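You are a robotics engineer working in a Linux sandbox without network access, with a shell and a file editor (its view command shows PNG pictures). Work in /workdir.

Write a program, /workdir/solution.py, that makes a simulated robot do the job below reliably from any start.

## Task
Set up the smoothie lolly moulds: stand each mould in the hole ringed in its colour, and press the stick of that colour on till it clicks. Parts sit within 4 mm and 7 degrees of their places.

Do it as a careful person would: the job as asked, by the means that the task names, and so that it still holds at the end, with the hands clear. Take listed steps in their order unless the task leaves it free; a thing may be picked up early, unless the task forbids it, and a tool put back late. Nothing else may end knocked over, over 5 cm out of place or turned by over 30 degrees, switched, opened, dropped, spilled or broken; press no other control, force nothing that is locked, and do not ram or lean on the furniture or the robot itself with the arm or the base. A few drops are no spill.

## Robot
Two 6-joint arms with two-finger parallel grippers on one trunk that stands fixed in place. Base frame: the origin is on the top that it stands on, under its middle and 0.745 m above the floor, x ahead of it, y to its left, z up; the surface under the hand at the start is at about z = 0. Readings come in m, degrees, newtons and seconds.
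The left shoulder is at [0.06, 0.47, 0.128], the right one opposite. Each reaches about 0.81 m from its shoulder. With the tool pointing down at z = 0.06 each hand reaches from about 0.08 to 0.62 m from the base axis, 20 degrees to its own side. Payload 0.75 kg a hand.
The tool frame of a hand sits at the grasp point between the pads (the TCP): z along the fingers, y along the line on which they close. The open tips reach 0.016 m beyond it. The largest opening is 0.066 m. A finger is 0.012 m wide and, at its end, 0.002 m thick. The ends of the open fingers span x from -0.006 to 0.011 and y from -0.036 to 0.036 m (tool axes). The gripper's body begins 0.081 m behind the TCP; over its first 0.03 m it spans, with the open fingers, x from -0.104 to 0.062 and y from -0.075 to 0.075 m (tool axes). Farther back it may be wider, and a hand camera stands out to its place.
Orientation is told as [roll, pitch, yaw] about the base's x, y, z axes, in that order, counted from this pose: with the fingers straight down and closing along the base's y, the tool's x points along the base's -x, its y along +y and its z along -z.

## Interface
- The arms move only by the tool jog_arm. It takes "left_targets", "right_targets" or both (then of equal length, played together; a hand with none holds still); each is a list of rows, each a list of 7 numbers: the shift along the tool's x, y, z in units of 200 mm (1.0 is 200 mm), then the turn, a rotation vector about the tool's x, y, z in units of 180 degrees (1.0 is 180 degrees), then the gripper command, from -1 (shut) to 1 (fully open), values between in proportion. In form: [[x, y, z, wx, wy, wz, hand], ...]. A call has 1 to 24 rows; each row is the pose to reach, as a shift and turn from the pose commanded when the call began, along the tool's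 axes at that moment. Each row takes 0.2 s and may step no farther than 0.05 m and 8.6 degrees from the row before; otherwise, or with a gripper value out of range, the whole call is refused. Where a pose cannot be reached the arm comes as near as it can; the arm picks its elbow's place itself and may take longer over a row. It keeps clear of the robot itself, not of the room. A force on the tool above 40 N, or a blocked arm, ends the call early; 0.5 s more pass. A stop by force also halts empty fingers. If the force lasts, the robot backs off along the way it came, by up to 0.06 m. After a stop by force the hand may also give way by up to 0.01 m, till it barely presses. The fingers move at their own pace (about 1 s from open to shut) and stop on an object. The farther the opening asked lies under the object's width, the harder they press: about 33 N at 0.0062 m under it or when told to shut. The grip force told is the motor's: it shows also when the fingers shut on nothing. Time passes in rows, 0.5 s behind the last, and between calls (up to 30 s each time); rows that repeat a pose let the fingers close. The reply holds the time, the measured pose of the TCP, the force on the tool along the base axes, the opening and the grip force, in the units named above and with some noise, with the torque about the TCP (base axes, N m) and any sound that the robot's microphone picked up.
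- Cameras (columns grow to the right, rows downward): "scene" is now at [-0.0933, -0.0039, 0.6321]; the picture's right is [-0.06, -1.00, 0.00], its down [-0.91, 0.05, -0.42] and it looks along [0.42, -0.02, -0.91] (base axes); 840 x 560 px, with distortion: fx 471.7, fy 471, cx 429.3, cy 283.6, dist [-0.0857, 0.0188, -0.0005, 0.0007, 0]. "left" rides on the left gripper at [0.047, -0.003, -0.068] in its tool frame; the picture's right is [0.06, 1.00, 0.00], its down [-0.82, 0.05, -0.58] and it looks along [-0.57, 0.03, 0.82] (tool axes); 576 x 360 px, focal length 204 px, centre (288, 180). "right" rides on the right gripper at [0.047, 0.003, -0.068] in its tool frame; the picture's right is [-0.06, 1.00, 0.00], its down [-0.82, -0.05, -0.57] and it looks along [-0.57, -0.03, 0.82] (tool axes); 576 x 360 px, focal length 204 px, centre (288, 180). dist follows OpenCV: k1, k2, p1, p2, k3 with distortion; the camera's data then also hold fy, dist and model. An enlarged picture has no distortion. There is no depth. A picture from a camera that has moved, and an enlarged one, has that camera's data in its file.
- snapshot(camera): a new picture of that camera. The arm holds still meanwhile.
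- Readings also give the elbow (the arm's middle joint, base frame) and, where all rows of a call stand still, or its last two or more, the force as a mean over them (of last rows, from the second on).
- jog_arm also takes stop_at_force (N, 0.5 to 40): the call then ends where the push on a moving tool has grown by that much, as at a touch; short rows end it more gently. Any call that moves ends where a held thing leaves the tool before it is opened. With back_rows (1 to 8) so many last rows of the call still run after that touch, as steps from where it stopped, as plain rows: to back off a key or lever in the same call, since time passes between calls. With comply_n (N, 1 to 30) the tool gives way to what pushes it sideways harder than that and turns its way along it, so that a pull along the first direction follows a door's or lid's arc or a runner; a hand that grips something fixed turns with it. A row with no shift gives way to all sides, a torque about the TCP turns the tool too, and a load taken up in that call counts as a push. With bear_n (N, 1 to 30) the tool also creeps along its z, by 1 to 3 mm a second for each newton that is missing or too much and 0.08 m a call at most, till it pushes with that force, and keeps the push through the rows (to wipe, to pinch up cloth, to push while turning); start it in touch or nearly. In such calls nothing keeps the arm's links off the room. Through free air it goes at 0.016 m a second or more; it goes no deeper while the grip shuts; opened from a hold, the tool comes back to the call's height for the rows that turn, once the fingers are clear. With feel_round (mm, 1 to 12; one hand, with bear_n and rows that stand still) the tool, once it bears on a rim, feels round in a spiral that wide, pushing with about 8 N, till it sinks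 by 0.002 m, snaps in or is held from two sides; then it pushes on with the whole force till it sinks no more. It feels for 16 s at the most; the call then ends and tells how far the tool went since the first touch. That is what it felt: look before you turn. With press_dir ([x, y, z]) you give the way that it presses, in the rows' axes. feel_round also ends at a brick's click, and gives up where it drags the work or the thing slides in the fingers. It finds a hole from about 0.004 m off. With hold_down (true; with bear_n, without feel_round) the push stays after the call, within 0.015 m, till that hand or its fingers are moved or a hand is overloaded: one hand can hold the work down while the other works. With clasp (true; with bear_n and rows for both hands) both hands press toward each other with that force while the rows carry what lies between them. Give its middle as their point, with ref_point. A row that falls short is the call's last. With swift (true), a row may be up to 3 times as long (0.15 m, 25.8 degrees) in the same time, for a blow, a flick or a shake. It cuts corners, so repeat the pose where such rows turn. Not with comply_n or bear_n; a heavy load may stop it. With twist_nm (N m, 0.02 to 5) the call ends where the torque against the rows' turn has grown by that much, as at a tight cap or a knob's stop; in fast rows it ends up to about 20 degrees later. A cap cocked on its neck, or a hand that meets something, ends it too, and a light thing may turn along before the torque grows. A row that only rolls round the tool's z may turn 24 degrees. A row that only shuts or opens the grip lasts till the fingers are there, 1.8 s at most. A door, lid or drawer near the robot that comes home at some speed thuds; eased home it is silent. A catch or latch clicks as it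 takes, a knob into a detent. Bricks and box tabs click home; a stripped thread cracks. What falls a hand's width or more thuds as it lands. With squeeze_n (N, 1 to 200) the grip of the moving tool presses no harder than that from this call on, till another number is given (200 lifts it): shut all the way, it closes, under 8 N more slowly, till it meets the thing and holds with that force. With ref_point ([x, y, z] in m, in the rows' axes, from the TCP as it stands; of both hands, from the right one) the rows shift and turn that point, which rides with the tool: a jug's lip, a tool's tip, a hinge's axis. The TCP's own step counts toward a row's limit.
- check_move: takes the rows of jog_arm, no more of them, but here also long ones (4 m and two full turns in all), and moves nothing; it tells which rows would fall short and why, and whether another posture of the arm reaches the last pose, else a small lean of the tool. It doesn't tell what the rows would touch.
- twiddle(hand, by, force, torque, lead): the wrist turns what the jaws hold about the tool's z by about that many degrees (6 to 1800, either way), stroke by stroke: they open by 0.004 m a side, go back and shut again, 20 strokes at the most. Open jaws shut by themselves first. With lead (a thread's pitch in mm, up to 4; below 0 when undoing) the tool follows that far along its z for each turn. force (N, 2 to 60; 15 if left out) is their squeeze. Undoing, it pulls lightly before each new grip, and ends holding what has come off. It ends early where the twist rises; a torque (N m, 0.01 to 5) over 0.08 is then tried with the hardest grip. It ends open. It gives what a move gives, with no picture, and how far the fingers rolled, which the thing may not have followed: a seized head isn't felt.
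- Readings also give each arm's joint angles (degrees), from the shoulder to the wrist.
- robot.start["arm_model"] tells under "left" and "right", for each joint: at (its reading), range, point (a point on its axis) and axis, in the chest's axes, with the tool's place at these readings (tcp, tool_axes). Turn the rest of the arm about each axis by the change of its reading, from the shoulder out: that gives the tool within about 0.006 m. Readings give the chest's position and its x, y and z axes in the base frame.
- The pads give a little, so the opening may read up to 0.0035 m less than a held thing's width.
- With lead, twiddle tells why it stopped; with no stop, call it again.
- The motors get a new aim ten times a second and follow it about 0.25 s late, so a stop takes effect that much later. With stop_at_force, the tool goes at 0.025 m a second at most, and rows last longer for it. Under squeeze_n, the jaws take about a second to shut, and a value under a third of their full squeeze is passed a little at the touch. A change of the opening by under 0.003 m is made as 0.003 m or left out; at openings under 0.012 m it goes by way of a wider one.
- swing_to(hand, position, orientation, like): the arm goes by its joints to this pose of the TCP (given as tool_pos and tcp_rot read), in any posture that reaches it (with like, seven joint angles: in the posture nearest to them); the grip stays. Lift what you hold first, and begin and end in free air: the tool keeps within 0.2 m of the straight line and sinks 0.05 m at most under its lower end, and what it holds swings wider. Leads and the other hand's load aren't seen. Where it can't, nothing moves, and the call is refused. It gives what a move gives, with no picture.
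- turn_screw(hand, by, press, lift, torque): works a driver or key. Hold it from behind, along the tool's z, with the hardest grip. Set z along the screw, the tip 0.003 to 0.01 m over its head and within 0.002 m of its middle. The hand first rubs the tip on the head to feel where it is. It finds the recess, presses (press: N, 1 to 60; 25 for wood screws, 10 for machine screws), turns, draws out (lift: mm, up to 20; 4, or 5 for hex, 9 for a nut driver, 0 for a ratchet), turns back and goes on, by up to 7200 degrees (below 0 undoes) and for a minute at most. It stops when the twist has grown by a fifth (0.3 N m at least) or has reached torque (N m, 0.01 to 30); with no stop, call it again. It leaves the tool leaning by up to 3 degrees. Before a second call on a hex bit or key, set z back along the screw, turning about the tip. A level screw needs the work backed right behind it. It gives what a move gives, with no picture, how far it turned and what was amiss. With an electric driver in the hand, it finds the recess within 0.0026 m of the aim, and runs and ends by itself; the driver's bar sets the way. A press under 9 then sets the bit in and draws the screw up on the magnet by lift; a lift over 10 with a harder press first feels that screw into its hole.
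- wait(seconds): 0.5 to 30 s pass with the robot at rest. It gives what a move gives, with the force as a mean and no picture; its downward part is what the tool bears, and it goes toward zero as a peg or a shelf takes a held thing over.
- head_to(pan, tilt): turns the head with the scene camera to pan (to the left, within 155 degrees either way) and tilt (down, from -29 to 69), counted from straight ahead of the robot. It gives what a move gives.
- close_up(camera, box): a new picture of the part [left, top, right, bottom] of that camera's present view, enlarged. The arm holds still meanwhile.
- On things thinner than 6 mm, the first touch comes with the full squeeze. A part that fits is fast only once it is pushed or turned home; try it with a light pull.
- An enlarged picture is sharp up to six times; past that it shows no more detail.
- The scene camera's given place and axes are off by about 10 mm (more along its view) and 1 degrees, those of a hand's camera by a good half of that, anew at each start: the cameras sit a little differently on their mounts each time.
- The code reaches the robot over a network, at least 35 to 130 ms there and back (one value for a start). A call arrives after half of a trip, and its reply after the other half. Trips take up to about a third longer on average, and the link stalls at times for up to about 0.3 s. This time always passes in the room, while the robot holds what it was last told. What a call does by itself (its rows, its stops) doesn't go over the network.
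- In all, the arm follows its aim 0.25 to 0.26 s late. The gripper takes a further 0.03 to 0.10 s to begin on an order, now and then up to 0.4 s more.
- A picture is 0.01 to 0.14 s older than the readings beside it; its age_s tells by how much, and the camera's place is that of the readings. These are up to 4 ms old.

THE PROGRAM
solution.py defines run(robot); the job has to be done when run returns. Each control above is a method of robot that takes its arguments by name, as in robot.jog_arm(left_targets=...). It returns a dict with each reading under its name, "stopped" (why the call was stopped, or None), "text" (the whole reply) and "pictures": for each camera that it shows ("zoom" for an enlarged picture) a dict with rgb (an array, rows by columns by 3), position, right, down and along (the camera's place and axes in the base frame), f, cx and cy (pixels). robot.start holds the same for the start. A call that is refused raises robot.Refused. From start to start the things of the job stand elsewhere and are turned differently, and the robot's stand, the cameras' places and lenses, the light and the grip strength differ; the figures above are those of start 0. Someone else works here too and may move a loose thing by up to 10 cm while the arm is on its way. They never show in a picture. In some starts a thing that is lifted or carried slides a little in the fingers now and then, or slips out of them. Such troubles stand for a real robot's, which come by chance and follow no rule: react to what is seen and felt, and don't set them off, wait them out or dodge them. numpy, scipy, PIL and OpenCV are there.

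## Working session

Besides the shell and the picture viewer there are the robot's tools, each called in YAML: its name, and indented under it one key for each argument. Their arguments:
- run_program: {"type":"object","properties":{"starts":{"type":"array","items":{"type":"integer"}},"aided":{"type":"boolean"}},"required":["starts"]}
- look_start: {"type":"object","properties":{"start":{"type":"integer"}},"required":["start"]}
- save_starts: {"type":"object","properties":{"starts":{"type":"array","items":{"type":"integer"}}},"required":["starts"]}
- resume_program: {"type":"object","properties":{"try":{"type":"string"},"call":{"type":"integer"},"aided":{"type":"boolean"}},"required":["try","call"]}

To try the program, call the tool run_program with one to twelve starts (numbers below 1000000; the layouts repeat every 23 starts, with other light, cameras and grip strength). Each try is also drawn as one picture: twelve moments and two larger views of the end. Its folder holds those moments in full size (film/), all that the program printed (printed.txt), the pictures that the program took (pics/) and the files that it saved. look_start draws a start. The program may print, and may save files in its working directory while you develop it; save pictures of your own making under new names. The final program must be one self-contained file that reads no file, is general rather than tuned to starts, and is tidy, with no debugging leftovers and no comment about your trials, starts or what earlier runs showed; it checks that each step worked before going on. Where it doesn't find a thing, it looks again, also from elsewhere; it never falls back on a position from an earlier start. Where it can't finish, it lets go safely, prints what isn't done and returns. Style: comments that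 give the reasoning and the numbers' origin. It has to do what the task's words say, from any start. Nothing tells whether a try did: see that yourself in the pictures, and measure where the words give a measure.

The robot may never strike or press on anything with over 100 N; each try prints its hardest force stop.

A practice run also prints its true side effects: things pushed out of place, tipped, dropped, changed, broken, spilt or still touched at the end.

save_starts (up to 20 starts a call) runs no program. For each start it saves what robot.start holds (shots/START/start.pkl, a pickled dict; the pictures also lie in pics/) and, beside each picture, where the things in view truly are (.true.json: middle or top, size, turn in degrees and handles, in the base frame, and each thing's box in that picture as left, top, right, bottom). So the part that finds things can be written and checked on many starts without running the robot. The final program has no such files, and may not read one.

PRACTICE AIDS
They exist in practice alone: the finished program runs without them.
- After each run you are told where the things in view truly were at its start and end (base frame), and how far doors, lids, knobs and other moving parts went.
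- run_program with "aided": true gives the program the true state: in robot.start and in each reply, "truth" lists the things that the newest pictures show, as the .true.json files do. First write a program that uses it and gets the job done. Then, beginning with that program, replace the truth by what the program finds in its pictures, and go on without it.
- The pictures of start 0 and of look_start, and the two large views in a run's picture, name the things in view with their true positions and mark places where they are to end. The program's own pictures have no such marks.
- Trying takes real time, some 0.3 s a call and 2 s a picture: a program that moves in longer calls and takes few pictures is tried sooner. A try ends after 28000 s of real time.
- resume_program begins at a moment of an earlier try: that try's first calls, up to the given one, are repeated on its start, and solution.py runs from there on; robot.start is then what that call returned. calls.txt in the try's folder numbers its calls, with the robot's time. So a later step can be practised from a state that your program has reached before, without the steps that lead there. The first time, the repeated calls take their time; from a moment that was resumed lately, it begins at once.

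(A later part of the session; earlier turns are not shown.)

run_program:
  starts: [5000,5001,5002,5003,5004,5005,5006,5007,5008,5009,5010,5011]

```text
start 5000: the program ran to its end; ended at 559 s after 385 calls; force stops 0; side effects: none; picture: runs/032_start5000/film.png
truly, at the start (base frame, m): red lolly mould middle [0.393, 0.067, 0.055], turned -141.0 degrees; orange lolly mould middle [0.144, 0.205, 0.043], turned -7.0 degrees; yellow lolly mould middle [0.296, 0.15, 0.055], turned -90.0 degrees; green lolly mould middle [0.455, 0.271, 0.043], turned -46.0 degrees; blue lolly mould middle [0.224, 0.173, 0.055], turned -154.0 degrees; purple lolly mould middle [0.388, 0.232, 0.055], turned 81.0 degrees; red lolly stick middle [0.296, -0.285, 0.076], turned -102.0 degrees; orange lolly stick middle [0.371, -0.285, 0.076], turned -79.0 degrees; yellow lolly stick middle [0.221, -0.205, 0.076], turned -86.0 degrees; green lolly stick middle [0.221, -0.285, 0.076], turned -93.0 degrees; blue lolly stick middle [0.296, -0.205, 0.076], turned -100.0 degrees; purple lolly stick middle [0.371, -0.205, 0.076], turned -77.0 degrees; lolly stand middle [0.276, -0.03, 0.037], turned -90.0 degrees; grey drying board middle [0.296, -0.03, 0.039], turned -90.0 degrees; lolly leaflet middle [0.561, -0.046, 0.133], turned -91.0 degrees; green towel middle [0.361, -0.568, 0.021], its own corners [[0.401, -0.657, 0.001], [0.326, -0.655, 0.004], [0.271, -0.626, 0.003], [0.399, -0.492, 0.002]], 21% lying open
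truly, at the end (base frame, m): red lolly mould middle [0.242, 0.038, 0.061], turned -135.0 degrees; orange lolly mould middle [0.243, -0.029, 0.061], turned -10.0 degrees; yellow lolly mould middle [0.243, -0.098, 0.061], turned -138.0 degrees; green lolly mould middle [0.311, 0.039, 0.061], turned -72.0 degrees; blue lolly mould middle [0.31, -0.03, 0.061], turned -158.0 degrees; purple lolly mould middle [0.311, -0.098, 0.061], turned 49.0 degrees; red lolly stick middle [0.242, 0.038, 0.097], turned -91.0 degrees; orange lolly stick middle [0.243, -0.029, 0.097], turned -90.0 degrees; yellow lolly stick middle [0.243, -0.098, 0.097], turned -90.0 degrees; green lolly stick middle [0.311, 0.039, 0.097], turned -91.0 degrees; blue lolly stick middle [0.31, -0.03, 0.097], turned -90.0 degrees; purple lolly stick middle [0.311, -0.098, 0.097], turned -90.0 degrees; green towel middle [0.361, -0.568, 0.021], its own corners [[0.401, -0.657, 0.001], [0.326, -0.655, 0.004], [0.271, -0.626, 0.003], [0.399, -0.492, 0.002]], 21% lying open
All six moulds stand in their holes, their sticks clicked on.

start 5001: the program ran to its end; ended at 612 s after 413 calls; force stops 0; side effects: none; picture: runs/032_start5001/film.png
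truly, at the start (base frame, m): red lolly mould middle [0.412, 0.153, 0.055], turned -144.0 degrees; orange lolly mould middle [0.29, 0.328, 0.043], turned -150.0 degrees; yellow lolly mould middle [0.287, 0.182, 0.055], turned -156.0 degrees; green lolly mould middle [0.4, 0.229, 0.055], turned -157.0 degrees; blue lolly mould middle [0.101, 0.139, 0.018], turned -88.0 degrees; purple lolly mould middle [0.409, 0.323, 0.043], turned -128.0 degrees; red lolly stick middle [0.296, -0.285, 0.076], turned -102.0 degrees; orange lolly stick middle [0.371, -0.285, 0.076], turned -79.0 degrees; yellow lolly stick middle [0.221, -0.205, 0.076], turned -86.0 degrees; green lolly stick middle [0.221, -0.285, 0.076], turned -93.0 degrees; blue lolly stick middle [0.296, -0.205, 0.076], turned -100.0 degrees; purple lolly stick middle [0.371, -0.205, 0.076], turned -77.0 degrees; lolly stand middle [0.276, -0.03, 0.037], turned -90.0 degrees; grey drying board middle [0.296, -0.03, 0.039], turned -90.0 degrees; lolly leaflet middle [0.567, -0.04, 0.133], turned -89.0 degrees; green towel middle [0.361, -0.568, 0.021], its own corners [[0.402, -0.656, 0.001], [0.326, -0.655, 0.004], [0.271, -0.626, 0.003], [0.399, -0.492, 0.002]], 21% lying open
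truly, at the end (base frame, m): red lolly mould middle [0.243, 0.039, 0.061], turned -149.0 degrees; orange lolly mould middle [0.243, -0.029, 0.061], turned 142.0 degrees; yellow lolly mould middle [0.242, -0.098, 0.061], turned 160.0 degrees; green lolly mould middle [0.311, 0.039, 0.061], turned -174.0 degrees; blue lolly mould middle [0.31, -0.029, 0.061], turned 10.0 degrees; purple lolly mould middle [0.31, -0.097, 0.061], turned -167.0 degrees; red lolly stick middle [0.243, 0.039, 0.097], turned -90.0 degrees; orange lolly stick middle [0.243, -0.029, 0.097], turned -91.0 degrees; yellow lolly stick middle [0.242, -0.098, 0.097], turned -90.0 degrees; green lolly stick middle [0.311, 0.039, 0.097], turned -90.0 degrees; blue lolly stick middle [0.31, -0.029, 0.097], turned -90.0 degrees; purple lolly stick middle [0.31, -0.097, 0.097], turned -90.0 degrees; green towel middle [0.361, -0.568, 0.021], its own corners [[0.402, -0.656, 0.001], [0.326, -0.655, 0.004], [0.271, -0.626, 0.003], [0.399, -0.492, 0.002]], 21% lying open
All six moulds stand in their holes, their sticks clicked on.

start 5002: the program ran to its end; ended at 583 s after 407 calls; force stops 0; side effects: none; picture: runs/032_start5002/film.png
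truly, at the start (base frame, m): red lolly mould middle [0.383, -0.113, 0.055], turned 6.0 degrees; orange lolly mould middle [0.124, 0.108, 0.043], turned -115.0 degrees; yellow lolly mould middle [0.311, 0.072, 0.055], turned -121.0 degrees; green lolly mould middle [0.415, 0.176, 0.055], turned 171.0 degrees; blue lolly mould middle [0.199, 0.046, 0.055], turned 95.0 degrees; purple lolly mould middle [0.331, 0.174, 0.055], turned -69.0 degrees; red lolly stick middle [0.296, -0.385, 0.076], turned -102.0 degrees; orange lolly stick middle [0.371, -0.385, 0.076], turned -79.0 degrees; yellow lolly stick middle [0.221, -0.305, 0.076], turned -86.0 degrees; green lolly stick middle [0.221, -0.385, 0.076], turned -93.0 degrees; blue lolly stick middle [0.296, -0.305, 0.076], turned -100.0 degrees; purple lolly stick middle [0.371, -0.305, 0.076], turned -77.0 degrees; grey drying board middle [0.296, -0.13, 0.039], turned -90.0 degrees; lolly stand middle [0.276, -0.13, 0.037], turned -90.0 degrees; green towel middle [0.361, -0.668, 0.021], its own corners [[0.401, -0.757, 0.001], [0.326, -0.755, 0.004], [0.271, -0.726, 0.003], [0.399, -0.592, 0.002]], 21% lying open; lolly leaflet middle [0.565, -0.089, 0.133], turned -89.0 degrees
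truly, at the end (base frame, m): red lolly mould middle [0.243, -0.061, 0.061], turned 45.0 degrees; orange lolly mould middle [0.242, -0.13, 0.061], turned -85.0 degrees; yellow lolly mould middle [0.242, -0.198, 0.061], turned -139.0 degrees; green lolly mould middle [0.311, -0.062, 0.061], turned 144.0 degrees; blue lolly mould middle [0.311, -0.129, 0.061], turned 16.0 degrees; purple lolly mould middle [0.31, -0.198, 0.061], turned 12.0 degrees; red lolly stick middle [0.243, -0.061, 0.097], turned -90.0 degrees; orange lolly stick middle [0.242, -0.13, 0.097], turned 90.0 degrees; yellow lolly stick middle [0.242, -0.198, 0.097], turned -90.0 degrees; green lolly stick middle [0.311, -0.062, 0.097], turned -91.0 degrees; blue lolly stick middle [0.311, -0.129, 0.097], turned -91.0 degrees; purple lolly stick middle [0.31, -0.198, 0.097], turned -90.0 degrees; green towel middle [0.361, -0.668, 0.021], its own corners [[0.401, -0.757, 0.001], [0.326, -0.755, 0.004], [0.271, -0.726, 0.003], [0.399, -0.592, 0.002]], 21% lying open; grey drying board middle [0.296, -0.13, 0.039], turned -90.0 degrees; lolly stand middle [0.276, -0.13, 0.037], turned -90.0 degrees
All six moulds stand in their holes, their sticks clicked on.

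start 5003: the program ran to its end; ended at 741 s after 504 calls; force stops 1, the hardest at 40 N; side effects: none; picture: runs/032_start5003/film.png
truly, at the start (base frame, m): red lolly mould middle [0.41, 0.001, 0.055], turned 145.0 degrees; orange lolly mould middle [0.146, 0.198, 0.043], turned -179.0 degrees; yellow lolly mould middle [0.391, -0.137, 0.055], turned -141.0 degrees; green lolly mould middle [0.418, 0.213, 0.055], turned -4.0 degrees; blue lolly mould middle [0.275, 0.129, 0.055], turned -115.0 degrees; purple lolly mould middle [0.33, 0.293, 0.018], turned -10.0 degrees; red lolly stick middle [0.296, -0.335, 0.076], turned -102.0 degrees; orange lolly stick middle [0.371, -0.335, 0.076], turned -79.0 degrees; yellow lolly stick middle [0.221, -0.255, 0.076], turned -86.0 degrees; green lolly stick middle [0.221, -0.335, 0.076], turned -93.0 degrees; blue lolly stick middle [0.296, -0.255, 0.076], turned -100.0 degrees; purple lolly stick middle [0.371, -0.255, 0.076], turned -77.0 degrees; lolly stand middle [0.276, -0.08, 0.037], turned -90.0 degrees; grey drying board middle [0.296, -0.08, 0.039], turned -90.0 degrees; lolly leaflet middle [0.574, -0.061, 0.133], turned -88.0 degrees
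truly, at the end (base frame, m): red lolly mould middle [0.242, -0.012, 0.061], turned 172.0 degrees; orange lolly mould middle [0.242, -0.08, 0.061], turned -149.0 degrees; yellow lolly mould middle [0.242, -0.148, 0.061], turned -145.0 degrees; green lolly mould middle [0.311, -0.011, 0.061], turned -31.0 degrees; blue lolly mould middle [0.311, -0.08, 0.061], turned -129.0 degrees; purple lolly mould middle [0.311, -0.148, 0.061], turned -165.0 degrees; red lolly stick middle [0.242, -0.012, 0.097], turned -90.0 degrees; orange lolly stick middle [0.242, -0.08, 0.097], turned -90.0 degrees; yellow lolly stick middle [0.242, -0.148, 0.097], turned -90.0 degrees; green lolly stick middle [0.311, -0.011, 0.097], turned -90.0 degrees; blue lolly stick middle [0.311, -0.08, 0.097], turned -90.0 degrees; purple lolly stick middle [0.311, -0.148, 0.097], turned -90.0 degrees; green towel middle [0.361, -0.618, 0.021], its own corners [[0.402, -0.706, 0.001], [0.326, -0.705, 0.004], [0.271, -0.676, 0.003], [0.399, -0.542, 0.002]], 21% lying open
the orange mould is not where it was expected
the yellow stick did not click
All six moulds stand in their holes, their sticks clicked on.

start 5004: the program ran to its end; ended at 570 s after 393 calls; force stops 0; side effects: none; picture: runs/032_start5004/film.png
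truly, at the start (base frame, m): red lolly mould middle [0.351, 0.123, 0.055], turned 160.0 degrees; orange lolly mould middle [0.174, 0.24, 0.055], turned 117.0 degrees; yellow lolly mould middle [0.4, 0.028, 0.055], turned 140.0 degrees; green lolly mould middle [0.387, 0.327, 0.018], turned 12.0 degrees; blue lolly mould middle [0.249, 0.142, 0.055], turned -9.0 degrees; purple lolly mould middle [0.319, 0.309, 0.043], turned -95.0 degrees; red lolly stick middle [0.296, -0.285, 0.076], turned -102.0 degrees; orange lolly stick middle [0.371, -0.285, 0.076], turned -79.0 degrees; yellow lolly stick middle [0.221, -0.205, 0.076], turned -86.0 degrees; green lolly stick middle [0.221, -0.285, 0.076], turned -93.0 degrees; blue lolly stick middle [0.296, -0.205, 0.076], turned -100.0 degrees; purple lolly stick middle [0.371, -0.205, 0.076], turned -77.0 degrees; lolly stand middle [0.276, -0.03, 0.037], turned -90.0 degrees; grey drying board middle [0.296, -0.03, 0.039], turned -90.0 degrees; lolly leaflet middle [0.549, 0.008, 0.133], turned -91.0 degrees; green towel middle [0.361, -0.568, 0.021], its own corners [[0.401, -0.657, 0.001], [0.326, -0.655, 0.004], [0.271, -0.626, 0.003], [0.399, -0.492, 0.002]], 21% lying open
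truly, at the end (base frame, m): red lolly mould middle [0.243, 0.039, 0.061], turned 156.0 degrees; orange lolly mould middle [0.242, -0.03, 0.061], turned 89.0 degrees; yellow lolly mould middle [0.243, -0.098, 0.061], turned 155.0 degrees; green lolly mould middle [0.31, 0.038, 0.061], turned 124.0 degrees; blue lolly mould middle [0.311, -0.029, 0.061], turned -10.0 degrees; purple lolly mould middle [0.311, -0.097, 0.061], turned -138.0 degrees; red lolly stick middle [0.243, 0.039, 0.097], turned -90.0 degrees; orange lolly stick middle [0.242, -0.03, 0.097], turned -91.0 degrees; yellow lolly stick middle [0.243, -0.098, 0.097], turned -90.0 degrees; green lolly stick middle [0.31, 0.038, 0.097], turned -90.0 degrees; blue lolly stick middle [0.311, -0.029, 0.097], turned -90.0 degrees; purple lolly stick middle [0.311, -0.097, 0.097], turned -90.0 degrees; green towel middle [0.361, -0.568, 0.021], its own corners [[0.401, -0.657, 0.001], [0.326, -0.655, 0.004], [0.271, -0.626, 0.003], [0.399, -0.492, 0.002]], 21% lying open
All six moulds stand in their holes, their sticks clicked on.

start 5005: the program ran to its end; ended at 554 s after 446 calls; force stops 0; side effects: none; picture: runs/032_start5005/film.png
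truly, at the start (base frame, m): red lolly mould middle [0.284, 0.157, 0.055], turned 165.0 degrees; orange lolly mould middle [0.156, 0.295, 0.043], turned -165.0 degrees; yellow lolly mould middle [0.35, -0.021, 0.055], turned -31.0 degrees; green lolly mould middle [0.395, 0.291, 0.043], turned 145.0 degrees; blue lolly mould middle [0.171, 0.17, 0.055], turned 22.0 degrees; purple lolly mould middle [0.305, 0.309, 0.043], turned -151.0 degrees; red lolly stick middle [0.246, -0.285, 0.076], turned -102.0 degrees; orange lolly stick middle [0.321, -0.285, 0.076], turned -79.0 degrees; yellow lolly stick middle [0.171, -0.205, 0.076], turned -86.0 degrees; green lolly stick middle [0.171, -0.285, 0.076], turned -93.0 degrees; blue lolly stick middle [0.246, -0.205, 0.076], turned -100.0 degrees; purple lolly stick middle [0.321, -0.205, 0.076], turned -77.0 degrees; lolly leaflet middle [0.516, -0.037, 0.133], turned -94.0 degrees; lolly stand middle [0.226, -0.03, 0.037], turned -90.0 degrees; grey drying board middle [0.246, -0.03, 0.039], turned -90.0 degrees
truly, at the end (base frame, m): red lolly mould middle [0.191, 0.039, 0.061], turned 74.0 degrees; orange lolly mould middle [0.192, -0.03, 0.061], turned -167.0 degrees; yellow lolly mould middle [0.192, -0.097, 0.061], turned 46.0 degrees; green lolly mould middle [0.26, 0.039, 0.061], turned 115.0 degrees; blue lolly mould middle [0.26, -0.029, 0.061], turned 23.0 degrees; purple lolly mould middle [0.261, -0.099, 0.061], turned 134.0 degrees; red lolly stick middle [0.191, 0.039, 0.097], turned -91.0 degrees; orange lolly stick middle [0.192, -0.03, 0.097], turned -90.0 degrees; yellow lolly stick middle [0.192, -0.097, 0.097], turned -90.0 degrees; green lolly stick middle [0.26, 0.039, 0.097], turned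 -90.0 degrees; blue lolly stick middle [0.26, -0.029, 0.097], turned -90.0 degrees; purple lolly stick middle [0.261, -0.099, 0.097], turned -90.0 degrees; green towel middle [0.311, -0.568, 0.021], its own corners [[0.351, -0.657, 0.001], [0.276, -0.655, 0.004], [0.221, -0.626, 0.003], [0.349, -0.492, 0.002]], 21% lying open
All six moulds stand in their holes, their sticks clicked on.

start 5006: the program ran to its end; ended at 609 s after 416 calls; force stops 0; side effects: none; picture: runs/032_start5006/film.png
truly, at the start (base frame, m): red lolly mould middle [0.362, 0.117, 0.055], turned -10.0 degrees; orange lolly mould middle [0.172, 0.33, 0.018], turned 5.0 degrees; yellow lolly mould middle [0.345, -0.011, 0.055], turned 55.0 degrees; green lolly mould middle [0.363, 0.214, 0.055], turned 102.0 degrees; blue lolly mould middle [0.18, 0.178, 0.055], turned -123.0 degrees; purple lolly mould middle [0.281, 0.195, 0.055], turned 88.0 degrees; red lolly stick middle [0.246, -0.285, 0.076], turned -102.0 degrees; orange lolly stick middle [0.321, -0.285, 0.076], turned -79.0 degrees; yellow lolly stick middle [0.171, -0.205, 0.076], turned -86.0 degrees; green lolly stick middle [0.171, -0.285, 0.076], turned -93.0 degrees; blue lolly stick middle [0.246, -0.205, 0.076], turned -100.0 degrees; purple lolly stick middle [0.321, -0.205, 0.076], turned -77.0 degrees; lolly leaflet middle [0.512, 0.087, 0.133], turned -90.0 degrees; lolly stand middle [0.226, -0.03, 0.037], turned -90.0 degrees; grey drying board middle [0.246, -0.03, 0.039], turned -90.0 degrees; green towel middle [0.311, -0.568, 0.021], its own corners [[0.351, -0.657, 0.001], [0.276, -0.655, 0.004], [0.221, -0.626, 0.003], [0.349, -0.492, 0.002]], 21% lying open
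truly, at the end (base frame, m): red lolly mould middle [0.192, 0.039, 0.061], turned -98.0 degrees; orange lolly mould middle [0.192, -0.03, 0.061], turned 150.0 degrees; yellow lolly mould middle [0.192, -0.098, 0.061], turned 90.0 degrees; green lolly mould middle [0.261, 0.039, 0.061], turned 84.0 degrees; blue lolly mould middle [0.261, -0.03, 0.061], turned -134.0 degrees; purple lolly mould middle [0.261, -0.097, 0.061], turned 41.0 degrees; red lolly stick middle [0.192, 0.039, 0.097], turned -91.0 degrees; orange lolly stick middle [0.192, -0.03, 0.097], turned -90.0 degrees; yellow lolly stick middle [0.192, -0.098, 0.097], turned -91.0 degrees; green lolly stick middle [0.261, 0.039, 0.097], turned -91.0 degrees; blue lolly stick middle [0.261, -0.03, 0.097], turned -90.0 degrees; purple lolly stick middle [0.261, -0.097, 0.097], turned -90.0 degrees; green towel middle [0.311, -0.568, 0.021], its own corners [[0.351, -0.657, 0.001], [0.276, -0.655, 0.004], [0.221, -0.626, 0.003], [0.349, -0.492, 0.002]], 21% lying open
All six moulds stand in their holes, their sticks clicked on.

start 5007: the program ran to its end; ended at 735 s after 499 calls; force stops 0; side effects: none; picture: runs/032_start5007/film.png
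truly, at the start (base frame, m): red lolly mould middle [0.355, 0.085, 0.055], turned 87.0 degrees; orange lolly mould middle [0.181, 0.391, 0.018], turned -8.0 degrees; yellow lolly mould middle [0.355, 0.004, 0.055], turned -36.0 degrees; green lolly mould middle [0.317, 0.255, 0.055], turned -173.0 degrees; blue lolly mould middle [0.062, 0.194, 0.018], turned 91.0 degrees; purple lolly mould middle [0.39, 0.344, 0.043], turned 92.0 degrees; red lolly stick middle [0.246, -0.235, 0.076], turned -102.0 degrees; orange lolly stick middle [0.321, -0.235, 0.076], turned -79.0 degrees; yellow lolly stick middle [0.171, -0.155, 0.076], turned -86.0 degrees; green lolly stick middle [0.171, -0.235, 0.076], turned -93.0 degrees; blue lolly stick middle [0.246, -0.155, 0.076], turned -100.0 degrees; purple lolly stick middle [0.321, -0.155, 0.076], turned -77.0 degrees; green towel middle [0.311, -0.518, 0.021], its own corners [[0.351, -0.607, 0.001], [0.276, -0.605, 0.004], [0.221, -0.576, 0.003], [0.349, -0.442, 0.002]], 21% lying open; lolly stand middle [0.226, 0.02, 0.037], turned -90.0 degrees; lolly leaflet middle [0.511, 0.0, 0.133], turned -89.0 degrees; grey drying board middle [0.246, 0.02, 0.039], turned -90.0 degrees
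truly, at the end (base frame, m): red lolly mould middle [0.192, 0.088, 0.061], turned 54.0 degrees; orange lolly mould middle [0.192, 0.021, 0.061], turned 19.0 degrees; yellow lolly mould middle [0.192, -0.048, 0.061], turned 40.0 degrees; green lolly mould middle [0.261, 0.089, 0.061], turned 164.0 degrees; blue lolly mould middle [0.261, 0.021, 0.061], turned -165.0 degrees; purple lolly mould middle [0.261, -0.047, 0.061], turned 35.0 degrees; red lolly stick middle [0.192, 0.088, 0.097], turned -90.0 degrees; orange lolly stick middle [0.192, 0.021, 0.097], turned -91.0 degrees; yellow lolly stick middle [0.192, -0.048, 0.097], turned -90.0 degrees; green lolly stick middle [0.261, 0.089, 0.097], turned -90.0 degrees; blue lolly stick middle [0.261, 0.021, 0.097], turned -90.0 degrees; purple lolly stick middle [0.261, -0.047, 0.097], turned -90.0 degrees; green towel middle [0.311, -0.518, 0.021], its own corners [[0.351, -0.607, 0.001], [0.276, -0.605, 0.004], [0.221, -0.576, 0.003], [0.349, -0.442, 0.002]], 21% lying open
the orange mould cannot be set down there as it sits in the fingers
there is no place to put the orange mould down
All six moulds stand in their holes, their sticks clicked on.

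start 5008: the program ran to its end; ended at 577 s after 467 calls; force stops 0; side effects: none; picture: runs/032_start5008/film.png
truly, at the start (base frame, m): red lolly mould middle [0.317, 0.237, 0.055], turned -1.0 degrees; orange lolly mould middle [0.283, 0.404, 0.043], turned -24.0 degrees; yellow lolly mould middle [0.403, 0.11, 0.055], turned 40.0 degrees; green lolly mould middle [0.364, 0.299, 0.055], turned 75.0 degrees; blue lolly mould middle [0.196, 0.264, 0.055], turned -104.0 degrees; purple lolly mould middle [0.448, 0.343, 0.043], turned 141.0 degrees; red lolly stick middle [0.296, -0.185, 0.076], turned -102.0 degrees; orange lolly stick middle [0.371, -0.185, 0.076], turned -79.0 degrees; yellow lolly stick middle [0.221, -0.105, 0.076], turned -86.0 degrees; green lolly stick middle [0.221, -0.185, 0.076], turned -93.0 degrees; blue lolly stick middle [0.296, -0.105, 0.076], turned -100.0 degrees; purple lolly stick middle [0.371, -0.105, 0.076], turned -77.0 degrees; lolly stand middle [0.276, 0.07, 0.037], turned -90.0 degrees; grey drying board middle [0.296, 0.07, 0.039], turned -90.0 degrees; lolly leaflet middle [0.567, 0.042, 0.133], turned -88.0 degrees
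truly, at the end (base frame, m): red lolly mould middle [0.243, 0.138, 0.061], turned -6.0 degrees; orange lolly mould middle [0.242, 0.071, 0.061], turned -51.0 degrees; yellow lolly mould middle [0.241, 0.002, 0.061], turned 45.0 degrees; green lolly mould middle [0.311, 0.138, 0.061], turned 57.0 degrees; blue lolly mould middle [0.311, 0.071, 0.061], turned -105.0 degrees; purple lolly mould middle [0.311, 0.002, 0.061], turned 98.0 degrees; red lolly stick middle [0.243, 0.138, 0.097], turned -90.0 degrees; orange lolly stick middle [0.242, 0.071, 0.097], turned -91.0 degrees; yellow lolly stick middle [0.241, 0.002, 0.097], turned -90.0 degrees; green lolly stick middle [0.311, 0.138, 0.097], turned -91.0 degrees; blue lolly stick middle [0.311, 0.071, 0.097], turned -91.0 degrees; purple lolly stick middle [0.311, 0.002, 0.097], turned -90.0 degrees; green towel middle [0.361, -0.468, 0.021], its own corners [[0.401, -0.557, 0.001], [0.326, -0.555, 0.004], [0.271, -0.526, 0.003], [0.399, -0.392, 0.002]], 21% lying open
All six moulds stand in their holes, their sticks clicked on.

start 5009: the program ran to its end; ended at 682 s after 582 calls; force stops 0; side effects: none; picture: runs/032_start5009/film.png
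truly, at the start (base frame, m): red lolly mould middle [0.344, 0.145, 0.055], turned 112.0 degrees; orange lolly mould middle [0.224, 0.431, 0.018], turned 6.0 degrees; yellow lolly mould middle [0.301, 0.232, 0.055], turned -146.0 degrees; green lolly mould middle [0.302, 0.369, 0.055], turned 141.0 degrees; blue lolly mould middle [0.173, 0.277, 0.055], turned 66.0 degrees; purple lolly mould middle [0.441, 0.333, 0.018], turned 64.0 degrees; red lolly stick middle [0.246, -0.185, 0.076], turned -102.0 degrees; orange lolly stick middle [0.321, -0.185, 0.076], turned -79.0 degrees; yellow lolly stick middle [0.171, -0.105, 0.076], turned -86.0 degrees; green lolly stick middle [0.171, -0.185, 0.076], turned -93.0 degrees; blue lolly stick middle [0.246, -0.105, 0.076], turned -100.0 degrees; purple lolly stick middle [0.321, -0.105, 0.076], turned -77.0 degrees; lolly stand middle [0.226, 0.07, 0.037], turned -90.0 degrees; lolly leaflet middle [0.517, 0.098, 0.133], turned -94.0 degrees; grey drying board middle [0.246, 0.07, 0.039], turned -90.0 degrees
truly, at the end (base frame, m): red lolly mould middle [0.192, 0.139, 0.061], turned 109.0 degrees; orange lolly mould middle [0.191, 0.071, 0.061], turned 135.0 degrees; yellow lolly mould middle [0.192, 0.003, 0.061], turned 107.0 degrees; green lolly mould middle [0.261, 0.139, 0.061], turned 113.0 degrees; blue lolly mould middle [0.26, 0.071, 0.061], turned 68.0 degrees; purple lolly mould middle [0.261, 0.003, 0.061], turned -128.0 degrees; red lolly stick middle [0.192, 0.139, 0.097], turned -90.0 degrees; orange lolly stick middle [0.191, 0.071, 0.097], turned -90.0 degrees; yellow lolly stick middle [0.192, 0.003, 0.097], turned -91.0 degrees; green lolly stick middle [0.261, 0.139, 0.097], turned -90.0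 degrees; blue lolly stick middle [0.26, 0.071, 0.097], turned -89.0 degrees; purple lolly stick middle [0.261, 0.003, 0.097], turned -90.0 degrees; green towel middle [0.311, -0.468, 0.021], its own corners [[0.352, -0.556, 0.001], [0.276, -0.555, 0.004], [0.221, -0.526, 0.003], [0.349, -0.392, 0.002]], 21% lying open
All six moulds stand in their holes, their sticks clicked on.

start 5010: the program ran to its end; ended at 593 s after 393 calls; force stops 0; side effects: none; picture: runs/032_start5010/film.png
truly, at the start (base frame, m): red lolly mould middle [0.401, -0.04, 0.055], turned -145.0 degrees; orange lolly mould middle [0.183, 0.162, 0.055], turned 32.0 degrees; yellow lolly mould middle [0.344, 0.072, 0.055], turned 49.0 degrees; green lolly mould middle [0.419, 0.266, 0.043], turned -145.0 degrees; blue lolly mould middle [0.17, 0.084, 0.055], turned -22.0 degrees; purple lolly mould middle [0.306, 0.253, 0.043], turned 72.0 degrees; red lolly stick middle [0.296, -0.335, 0.076], turned -102.0 degrees; orange lolly stick middle [0.371, -0.335, 0.076], turned -79.0 degrees; yellow lolly stick middle [0.221, -0.255, 0.076], turned -86.0 degrees; green lolly stick middle [0.221, -0.335, 0.076], turned -93.0 degrees; blue lolly stick middle [0.296, -0.255, 0.076], turned -100.0 degrees; purple lolly stick middle [0.371, -0.255, 0.076], turned -77.0 degrees; lolly stand middle [0.276, -0.08, 0.037], turned -90.0 degrees; grey drying board middle [0.296, -0.08, 0.039], turned -90.0 degrees; lolly leaflet middle [0.549, -0.034, 0.133], turned -89.0 degrees; green towel middle [0.361, -0.618, 0.021], its own corners [[0.401, -0.707, 0.001], [0.326, -0.705, 0.004], [0.271, -0.676, 0.003], [0.399, -0.542, 0.002]], 21% lying open
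truly, at the end (base frame, m): red lolly mould middle [0.242, -0.011, 0.061], turned -114.0 degrees; orange lolly mould middle [0.242, -0.08, 0.061], turned 17.0 degrees; yellow lolly mould middle [0.243, -0.149, 0.061], turned 38.0 degrees; green lolly mould middle [0.31, -0.011, 0.061], turned 179.0 degrees; blue lolly mould middle [0.311, -0.08, 0.061], turned 9.0 degrees; purple lolly mould middle [0.311, -0.148, 0.061], turned 15.0 degrees; red lolly stick middle [0.242, -0.011, 0.097], turned -90.0 degrees; orange lolly stick middle [0.242, -0.08, 0.097], turned -90.0 degrees; yellow lolly stick middle [0.243, -0.149, 0.097], turned -90.0 degrees; green lolly stick middle [0.31, -0.011, 0.097], turned -91.0 degrees; blue lolly stick middle [0.311, -0.08, 0.097], turned -91.0 degrees; purple lolly stick middle [0.311, -0.148, 0.097], turned -90.0 degrees; green towel middle [0.361, -0.618, 0.021], its own corners [[0.401, -0.707, 0.001], [0.326, -0.705, 0.004], [0.271, -0.676, 0.003], [0.399, -0.542, 0.002]], 21% lying open
All six moulds stand in their holes, their sticks clicked on.

start 5011: the program ran to its end; ended at 670 s after 611 calls; force stops 0; side effects: none; picture: runs/032_start5011/film.png
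truly, at the start (base frame, m): red lolly mould middle [0.341, 0.078, 0.055], turned -169.0 degrees; orange lolly mould middle [0.105, 0.352, 0.043], turned 88.0 degrees; yellow lolly mould middle [0.348, -0.02, 0.055], turned 136.0 degrees; green lolly mould middle [0.382, 0.353, 0.043], turned -57.0 degrees; blue lolly mould middle [0.19, 0.191, 0.055], turned -123.0 degrees; purple lolly mould middle [0.36, 0.25, 0.055], turned -118.0 degrees; red lolly stick middle [0.246, -0.235, 0.076], turned -102.0 degrees; orange lolly stick middle [0.321, -0.235, 0.076], turned -79.0 degrees; yellow lolly stick middle [0.171, -0.155, 0.076], turned -86.0 degrees; green lolly stick middle [0.171, -0.235, 0.076], turned -93.0 degrees; blue lolly stick middle [0.246, -0.155, 0.076], turned -100.0 degrees; purple lolly stick middle [0.321, -0.155, 0.076], turned -77.0 degrees; green towel middle [0.311, -0.518, 0.021], its own corners [[0.351, -0.607, 0.001], [0.276, -0.605, 0.004], [0.221, -0.576, 0.003], [0.349, -0.442, 0.002]], 21% lying open; lolly stand middle [0.226, 0.02, 0.037], turned -90.0 degrees; grey drying board middle [0.246, 0.02, 0.039], turned -90.0 degrees; lolly leaflet middle [0.504, -0.059, 0.133], turned -91.0 degrees
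truly, at the end (base frame, m): red lolly mould middle [0.193, 0.089, 0.061], turned 112.0 degrees; orange lolly mould middle [0.192, 0.021, 0.061], turned 164.0 degrees; yellow lolly mould middle [0.193, -0.047, 0.061], turned -133.0 degrees; green lolly mould middle [0.26, 0.088, 0.061], turned -105.0 degrees; blue lolly mould middle [0.26, 0.02, 0.061], turned -125.0 degrees; purple lolly mould middle [0.261, -0.048, 0.061], turned -178.0 degrees; red lolly stick middle [0.193, 0.089, 0.097], turned -91.0 degrees; orange lolly stick middle [0.192, 0.021, 0.097], turned -91.0 degrees; yellow lolly stick middle [0.193, -0.047, 0.097], turned -90.0 degrees; green lolly stick middle [0.26, 0.088, 0.097], turned -90.0 degrees; blue lolly stick middle [0.26, 0.02, 0.097], turned -90.0 degrees; purple lolly stick middle [0.261, -0.048, 0.097], turned -90.0 degrees; green towel middle [0.311, -0.518, 0.021], its own corners [[0.351, -0.607, 0.001], [0.276, -0.605, 0.004], [0.221, -0.576, 0.003], [0.349, -0.442, 0.002]], 21% lying open
the left arm fell short of its aim
the orange mould is not where it was expected
the place for the yellow stick is not as expected
All six moulds stand in their holes, their sticks clicked on.
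```

```bash
cd /workdir; ls; ls runs | tail -15; wc -l solution.py src/*.py; for s in 5003 5007 5011; do echo == $s; cat runs/032_start$s/printed.txt; done
```

```text
dev
pics
runs
shots
solution.py
src
start0
030_start3010
030_start3012
031_start3012
032_start5000
032_start5001
032_start5002
032_start5003
032_start5004
032_start5005
032_start5006
032_start5007
032_start5008
032_start5009
032_start5010
032_start5011
  2101 solution.py
    90 src/a_base.py
   268 src/b_things.py
    65 src/c_kin.py
   277 src/d_vision.py
   273 src/e_arm.py
   370 src/f_scene.py
   328 src/g_plan.py
   283 src/h_job.py
   166 src/i_job.py
  4221 total
== 5003
the orange mould is not where it was expected
the yellow stick did not click
All six moulds stand in their holes, their sticks clicked on.
== 5007
the orange mould cannot be set down there as it sits in the fingers
there is no place to put the orange mould down
All six moulds stand in their holes, their sticks clicked on.
== 5011
the left arm fell short of its aim
the orange mould is not where it was expected
the place for the yellow stick is not as expected
All six moulds stand in their holes, their sticks clicked on.
```

View /workdir/runs/032_start5003/film.png

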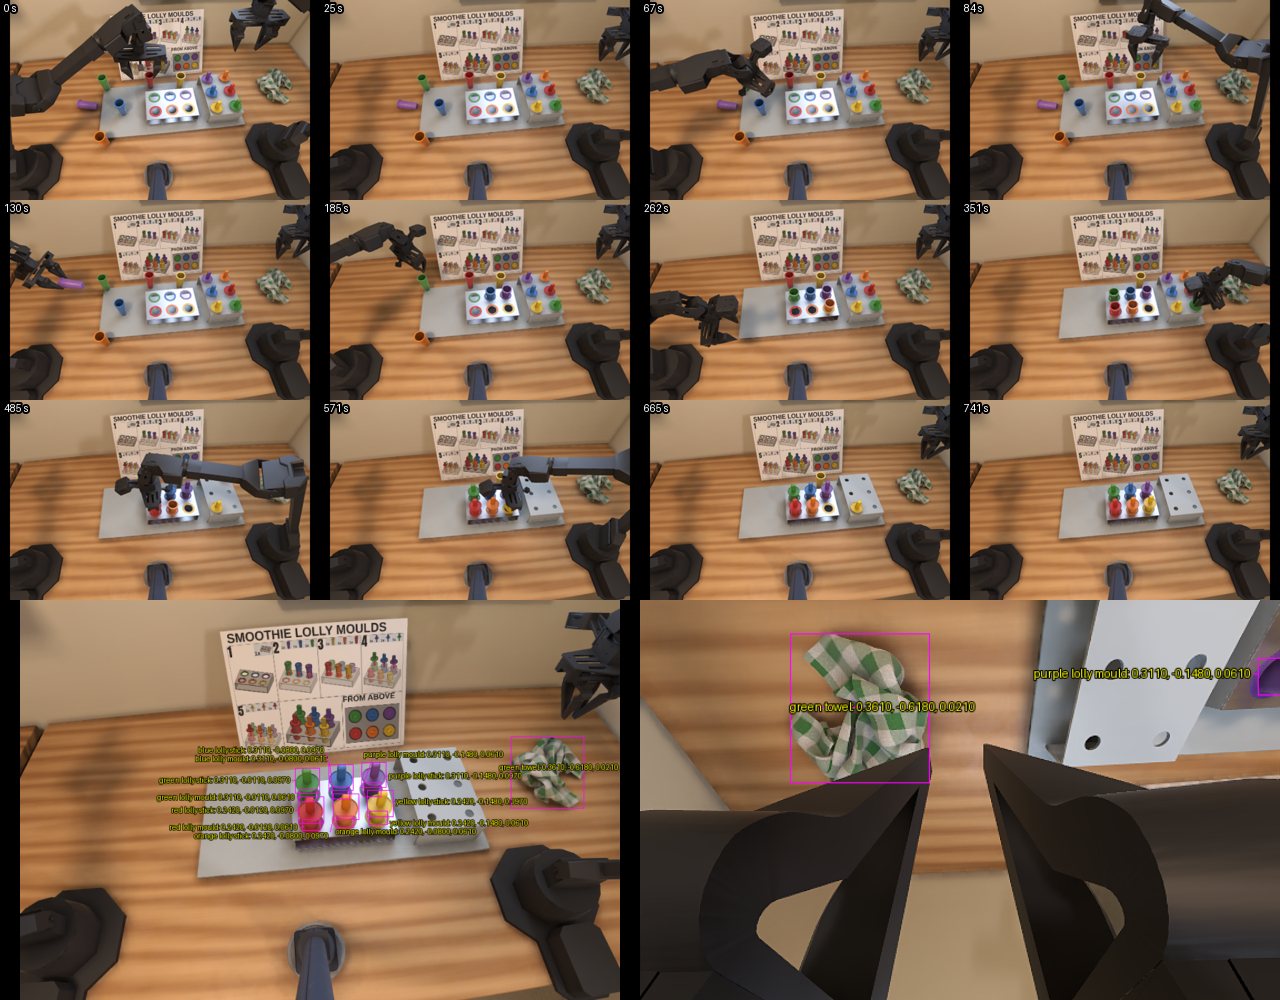

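```bash
cd /workdir; ls runs/032_start5003 runs/032_start5003/film; ls runs/032_start5003/pics | grep png | wc -l; head -c 600 runs/032_start5003/calls.txt; grep -n -i "stop" runs/032_start5003/calls.txt | head -20
```

```text
runs/032_start5003:
calls.txt
film
film.png
pics
printed.txt
solution.py

runs/032_start5003/film:
00_0s.png
01_25s.png
02_67s.png
03_84s.png
04_130s.png
05_185s.png
06_262s.png
07_351s.png
08_485s.png
09_571s.png
10_665s.png
11_741s.png
161
1 4.8 s jog_arm
2 7.4 s jog_arm
3 7.5 s snapshot
4 7.7 s close_up
5 8.3 s snapshot
6 8.4 s close_up
7 10.2 s close_up
8 11.8 s close_up
9 13.4 s close_up
10 15.7 s close_up
11 19.9 s close_up
12 21.4 s close_up
13 23.2 s close_up
14 25.3 s close_up
15 27.6 s close_up
16 30.1 s close_up
17 35.6 s close_up
18 37.5 s close_up
19 43.0 s jog_arm
20 43.0 s snapshot
21 48.5 s jog_arm
22 51.7 s jog_arm
23 51.7 s snapshot
24 54.5 s jog_arm
25 54.5 s snapshot
26 57.3 s jog_arm
27 57.4 s snapshot
28 60.1 s jog_arm
29 60.2 s snapshot
30 63.2 s jog_arm
31 63.2 s snapshot
32 67.2 s jog_arm
33 67.3 s snapsho
```

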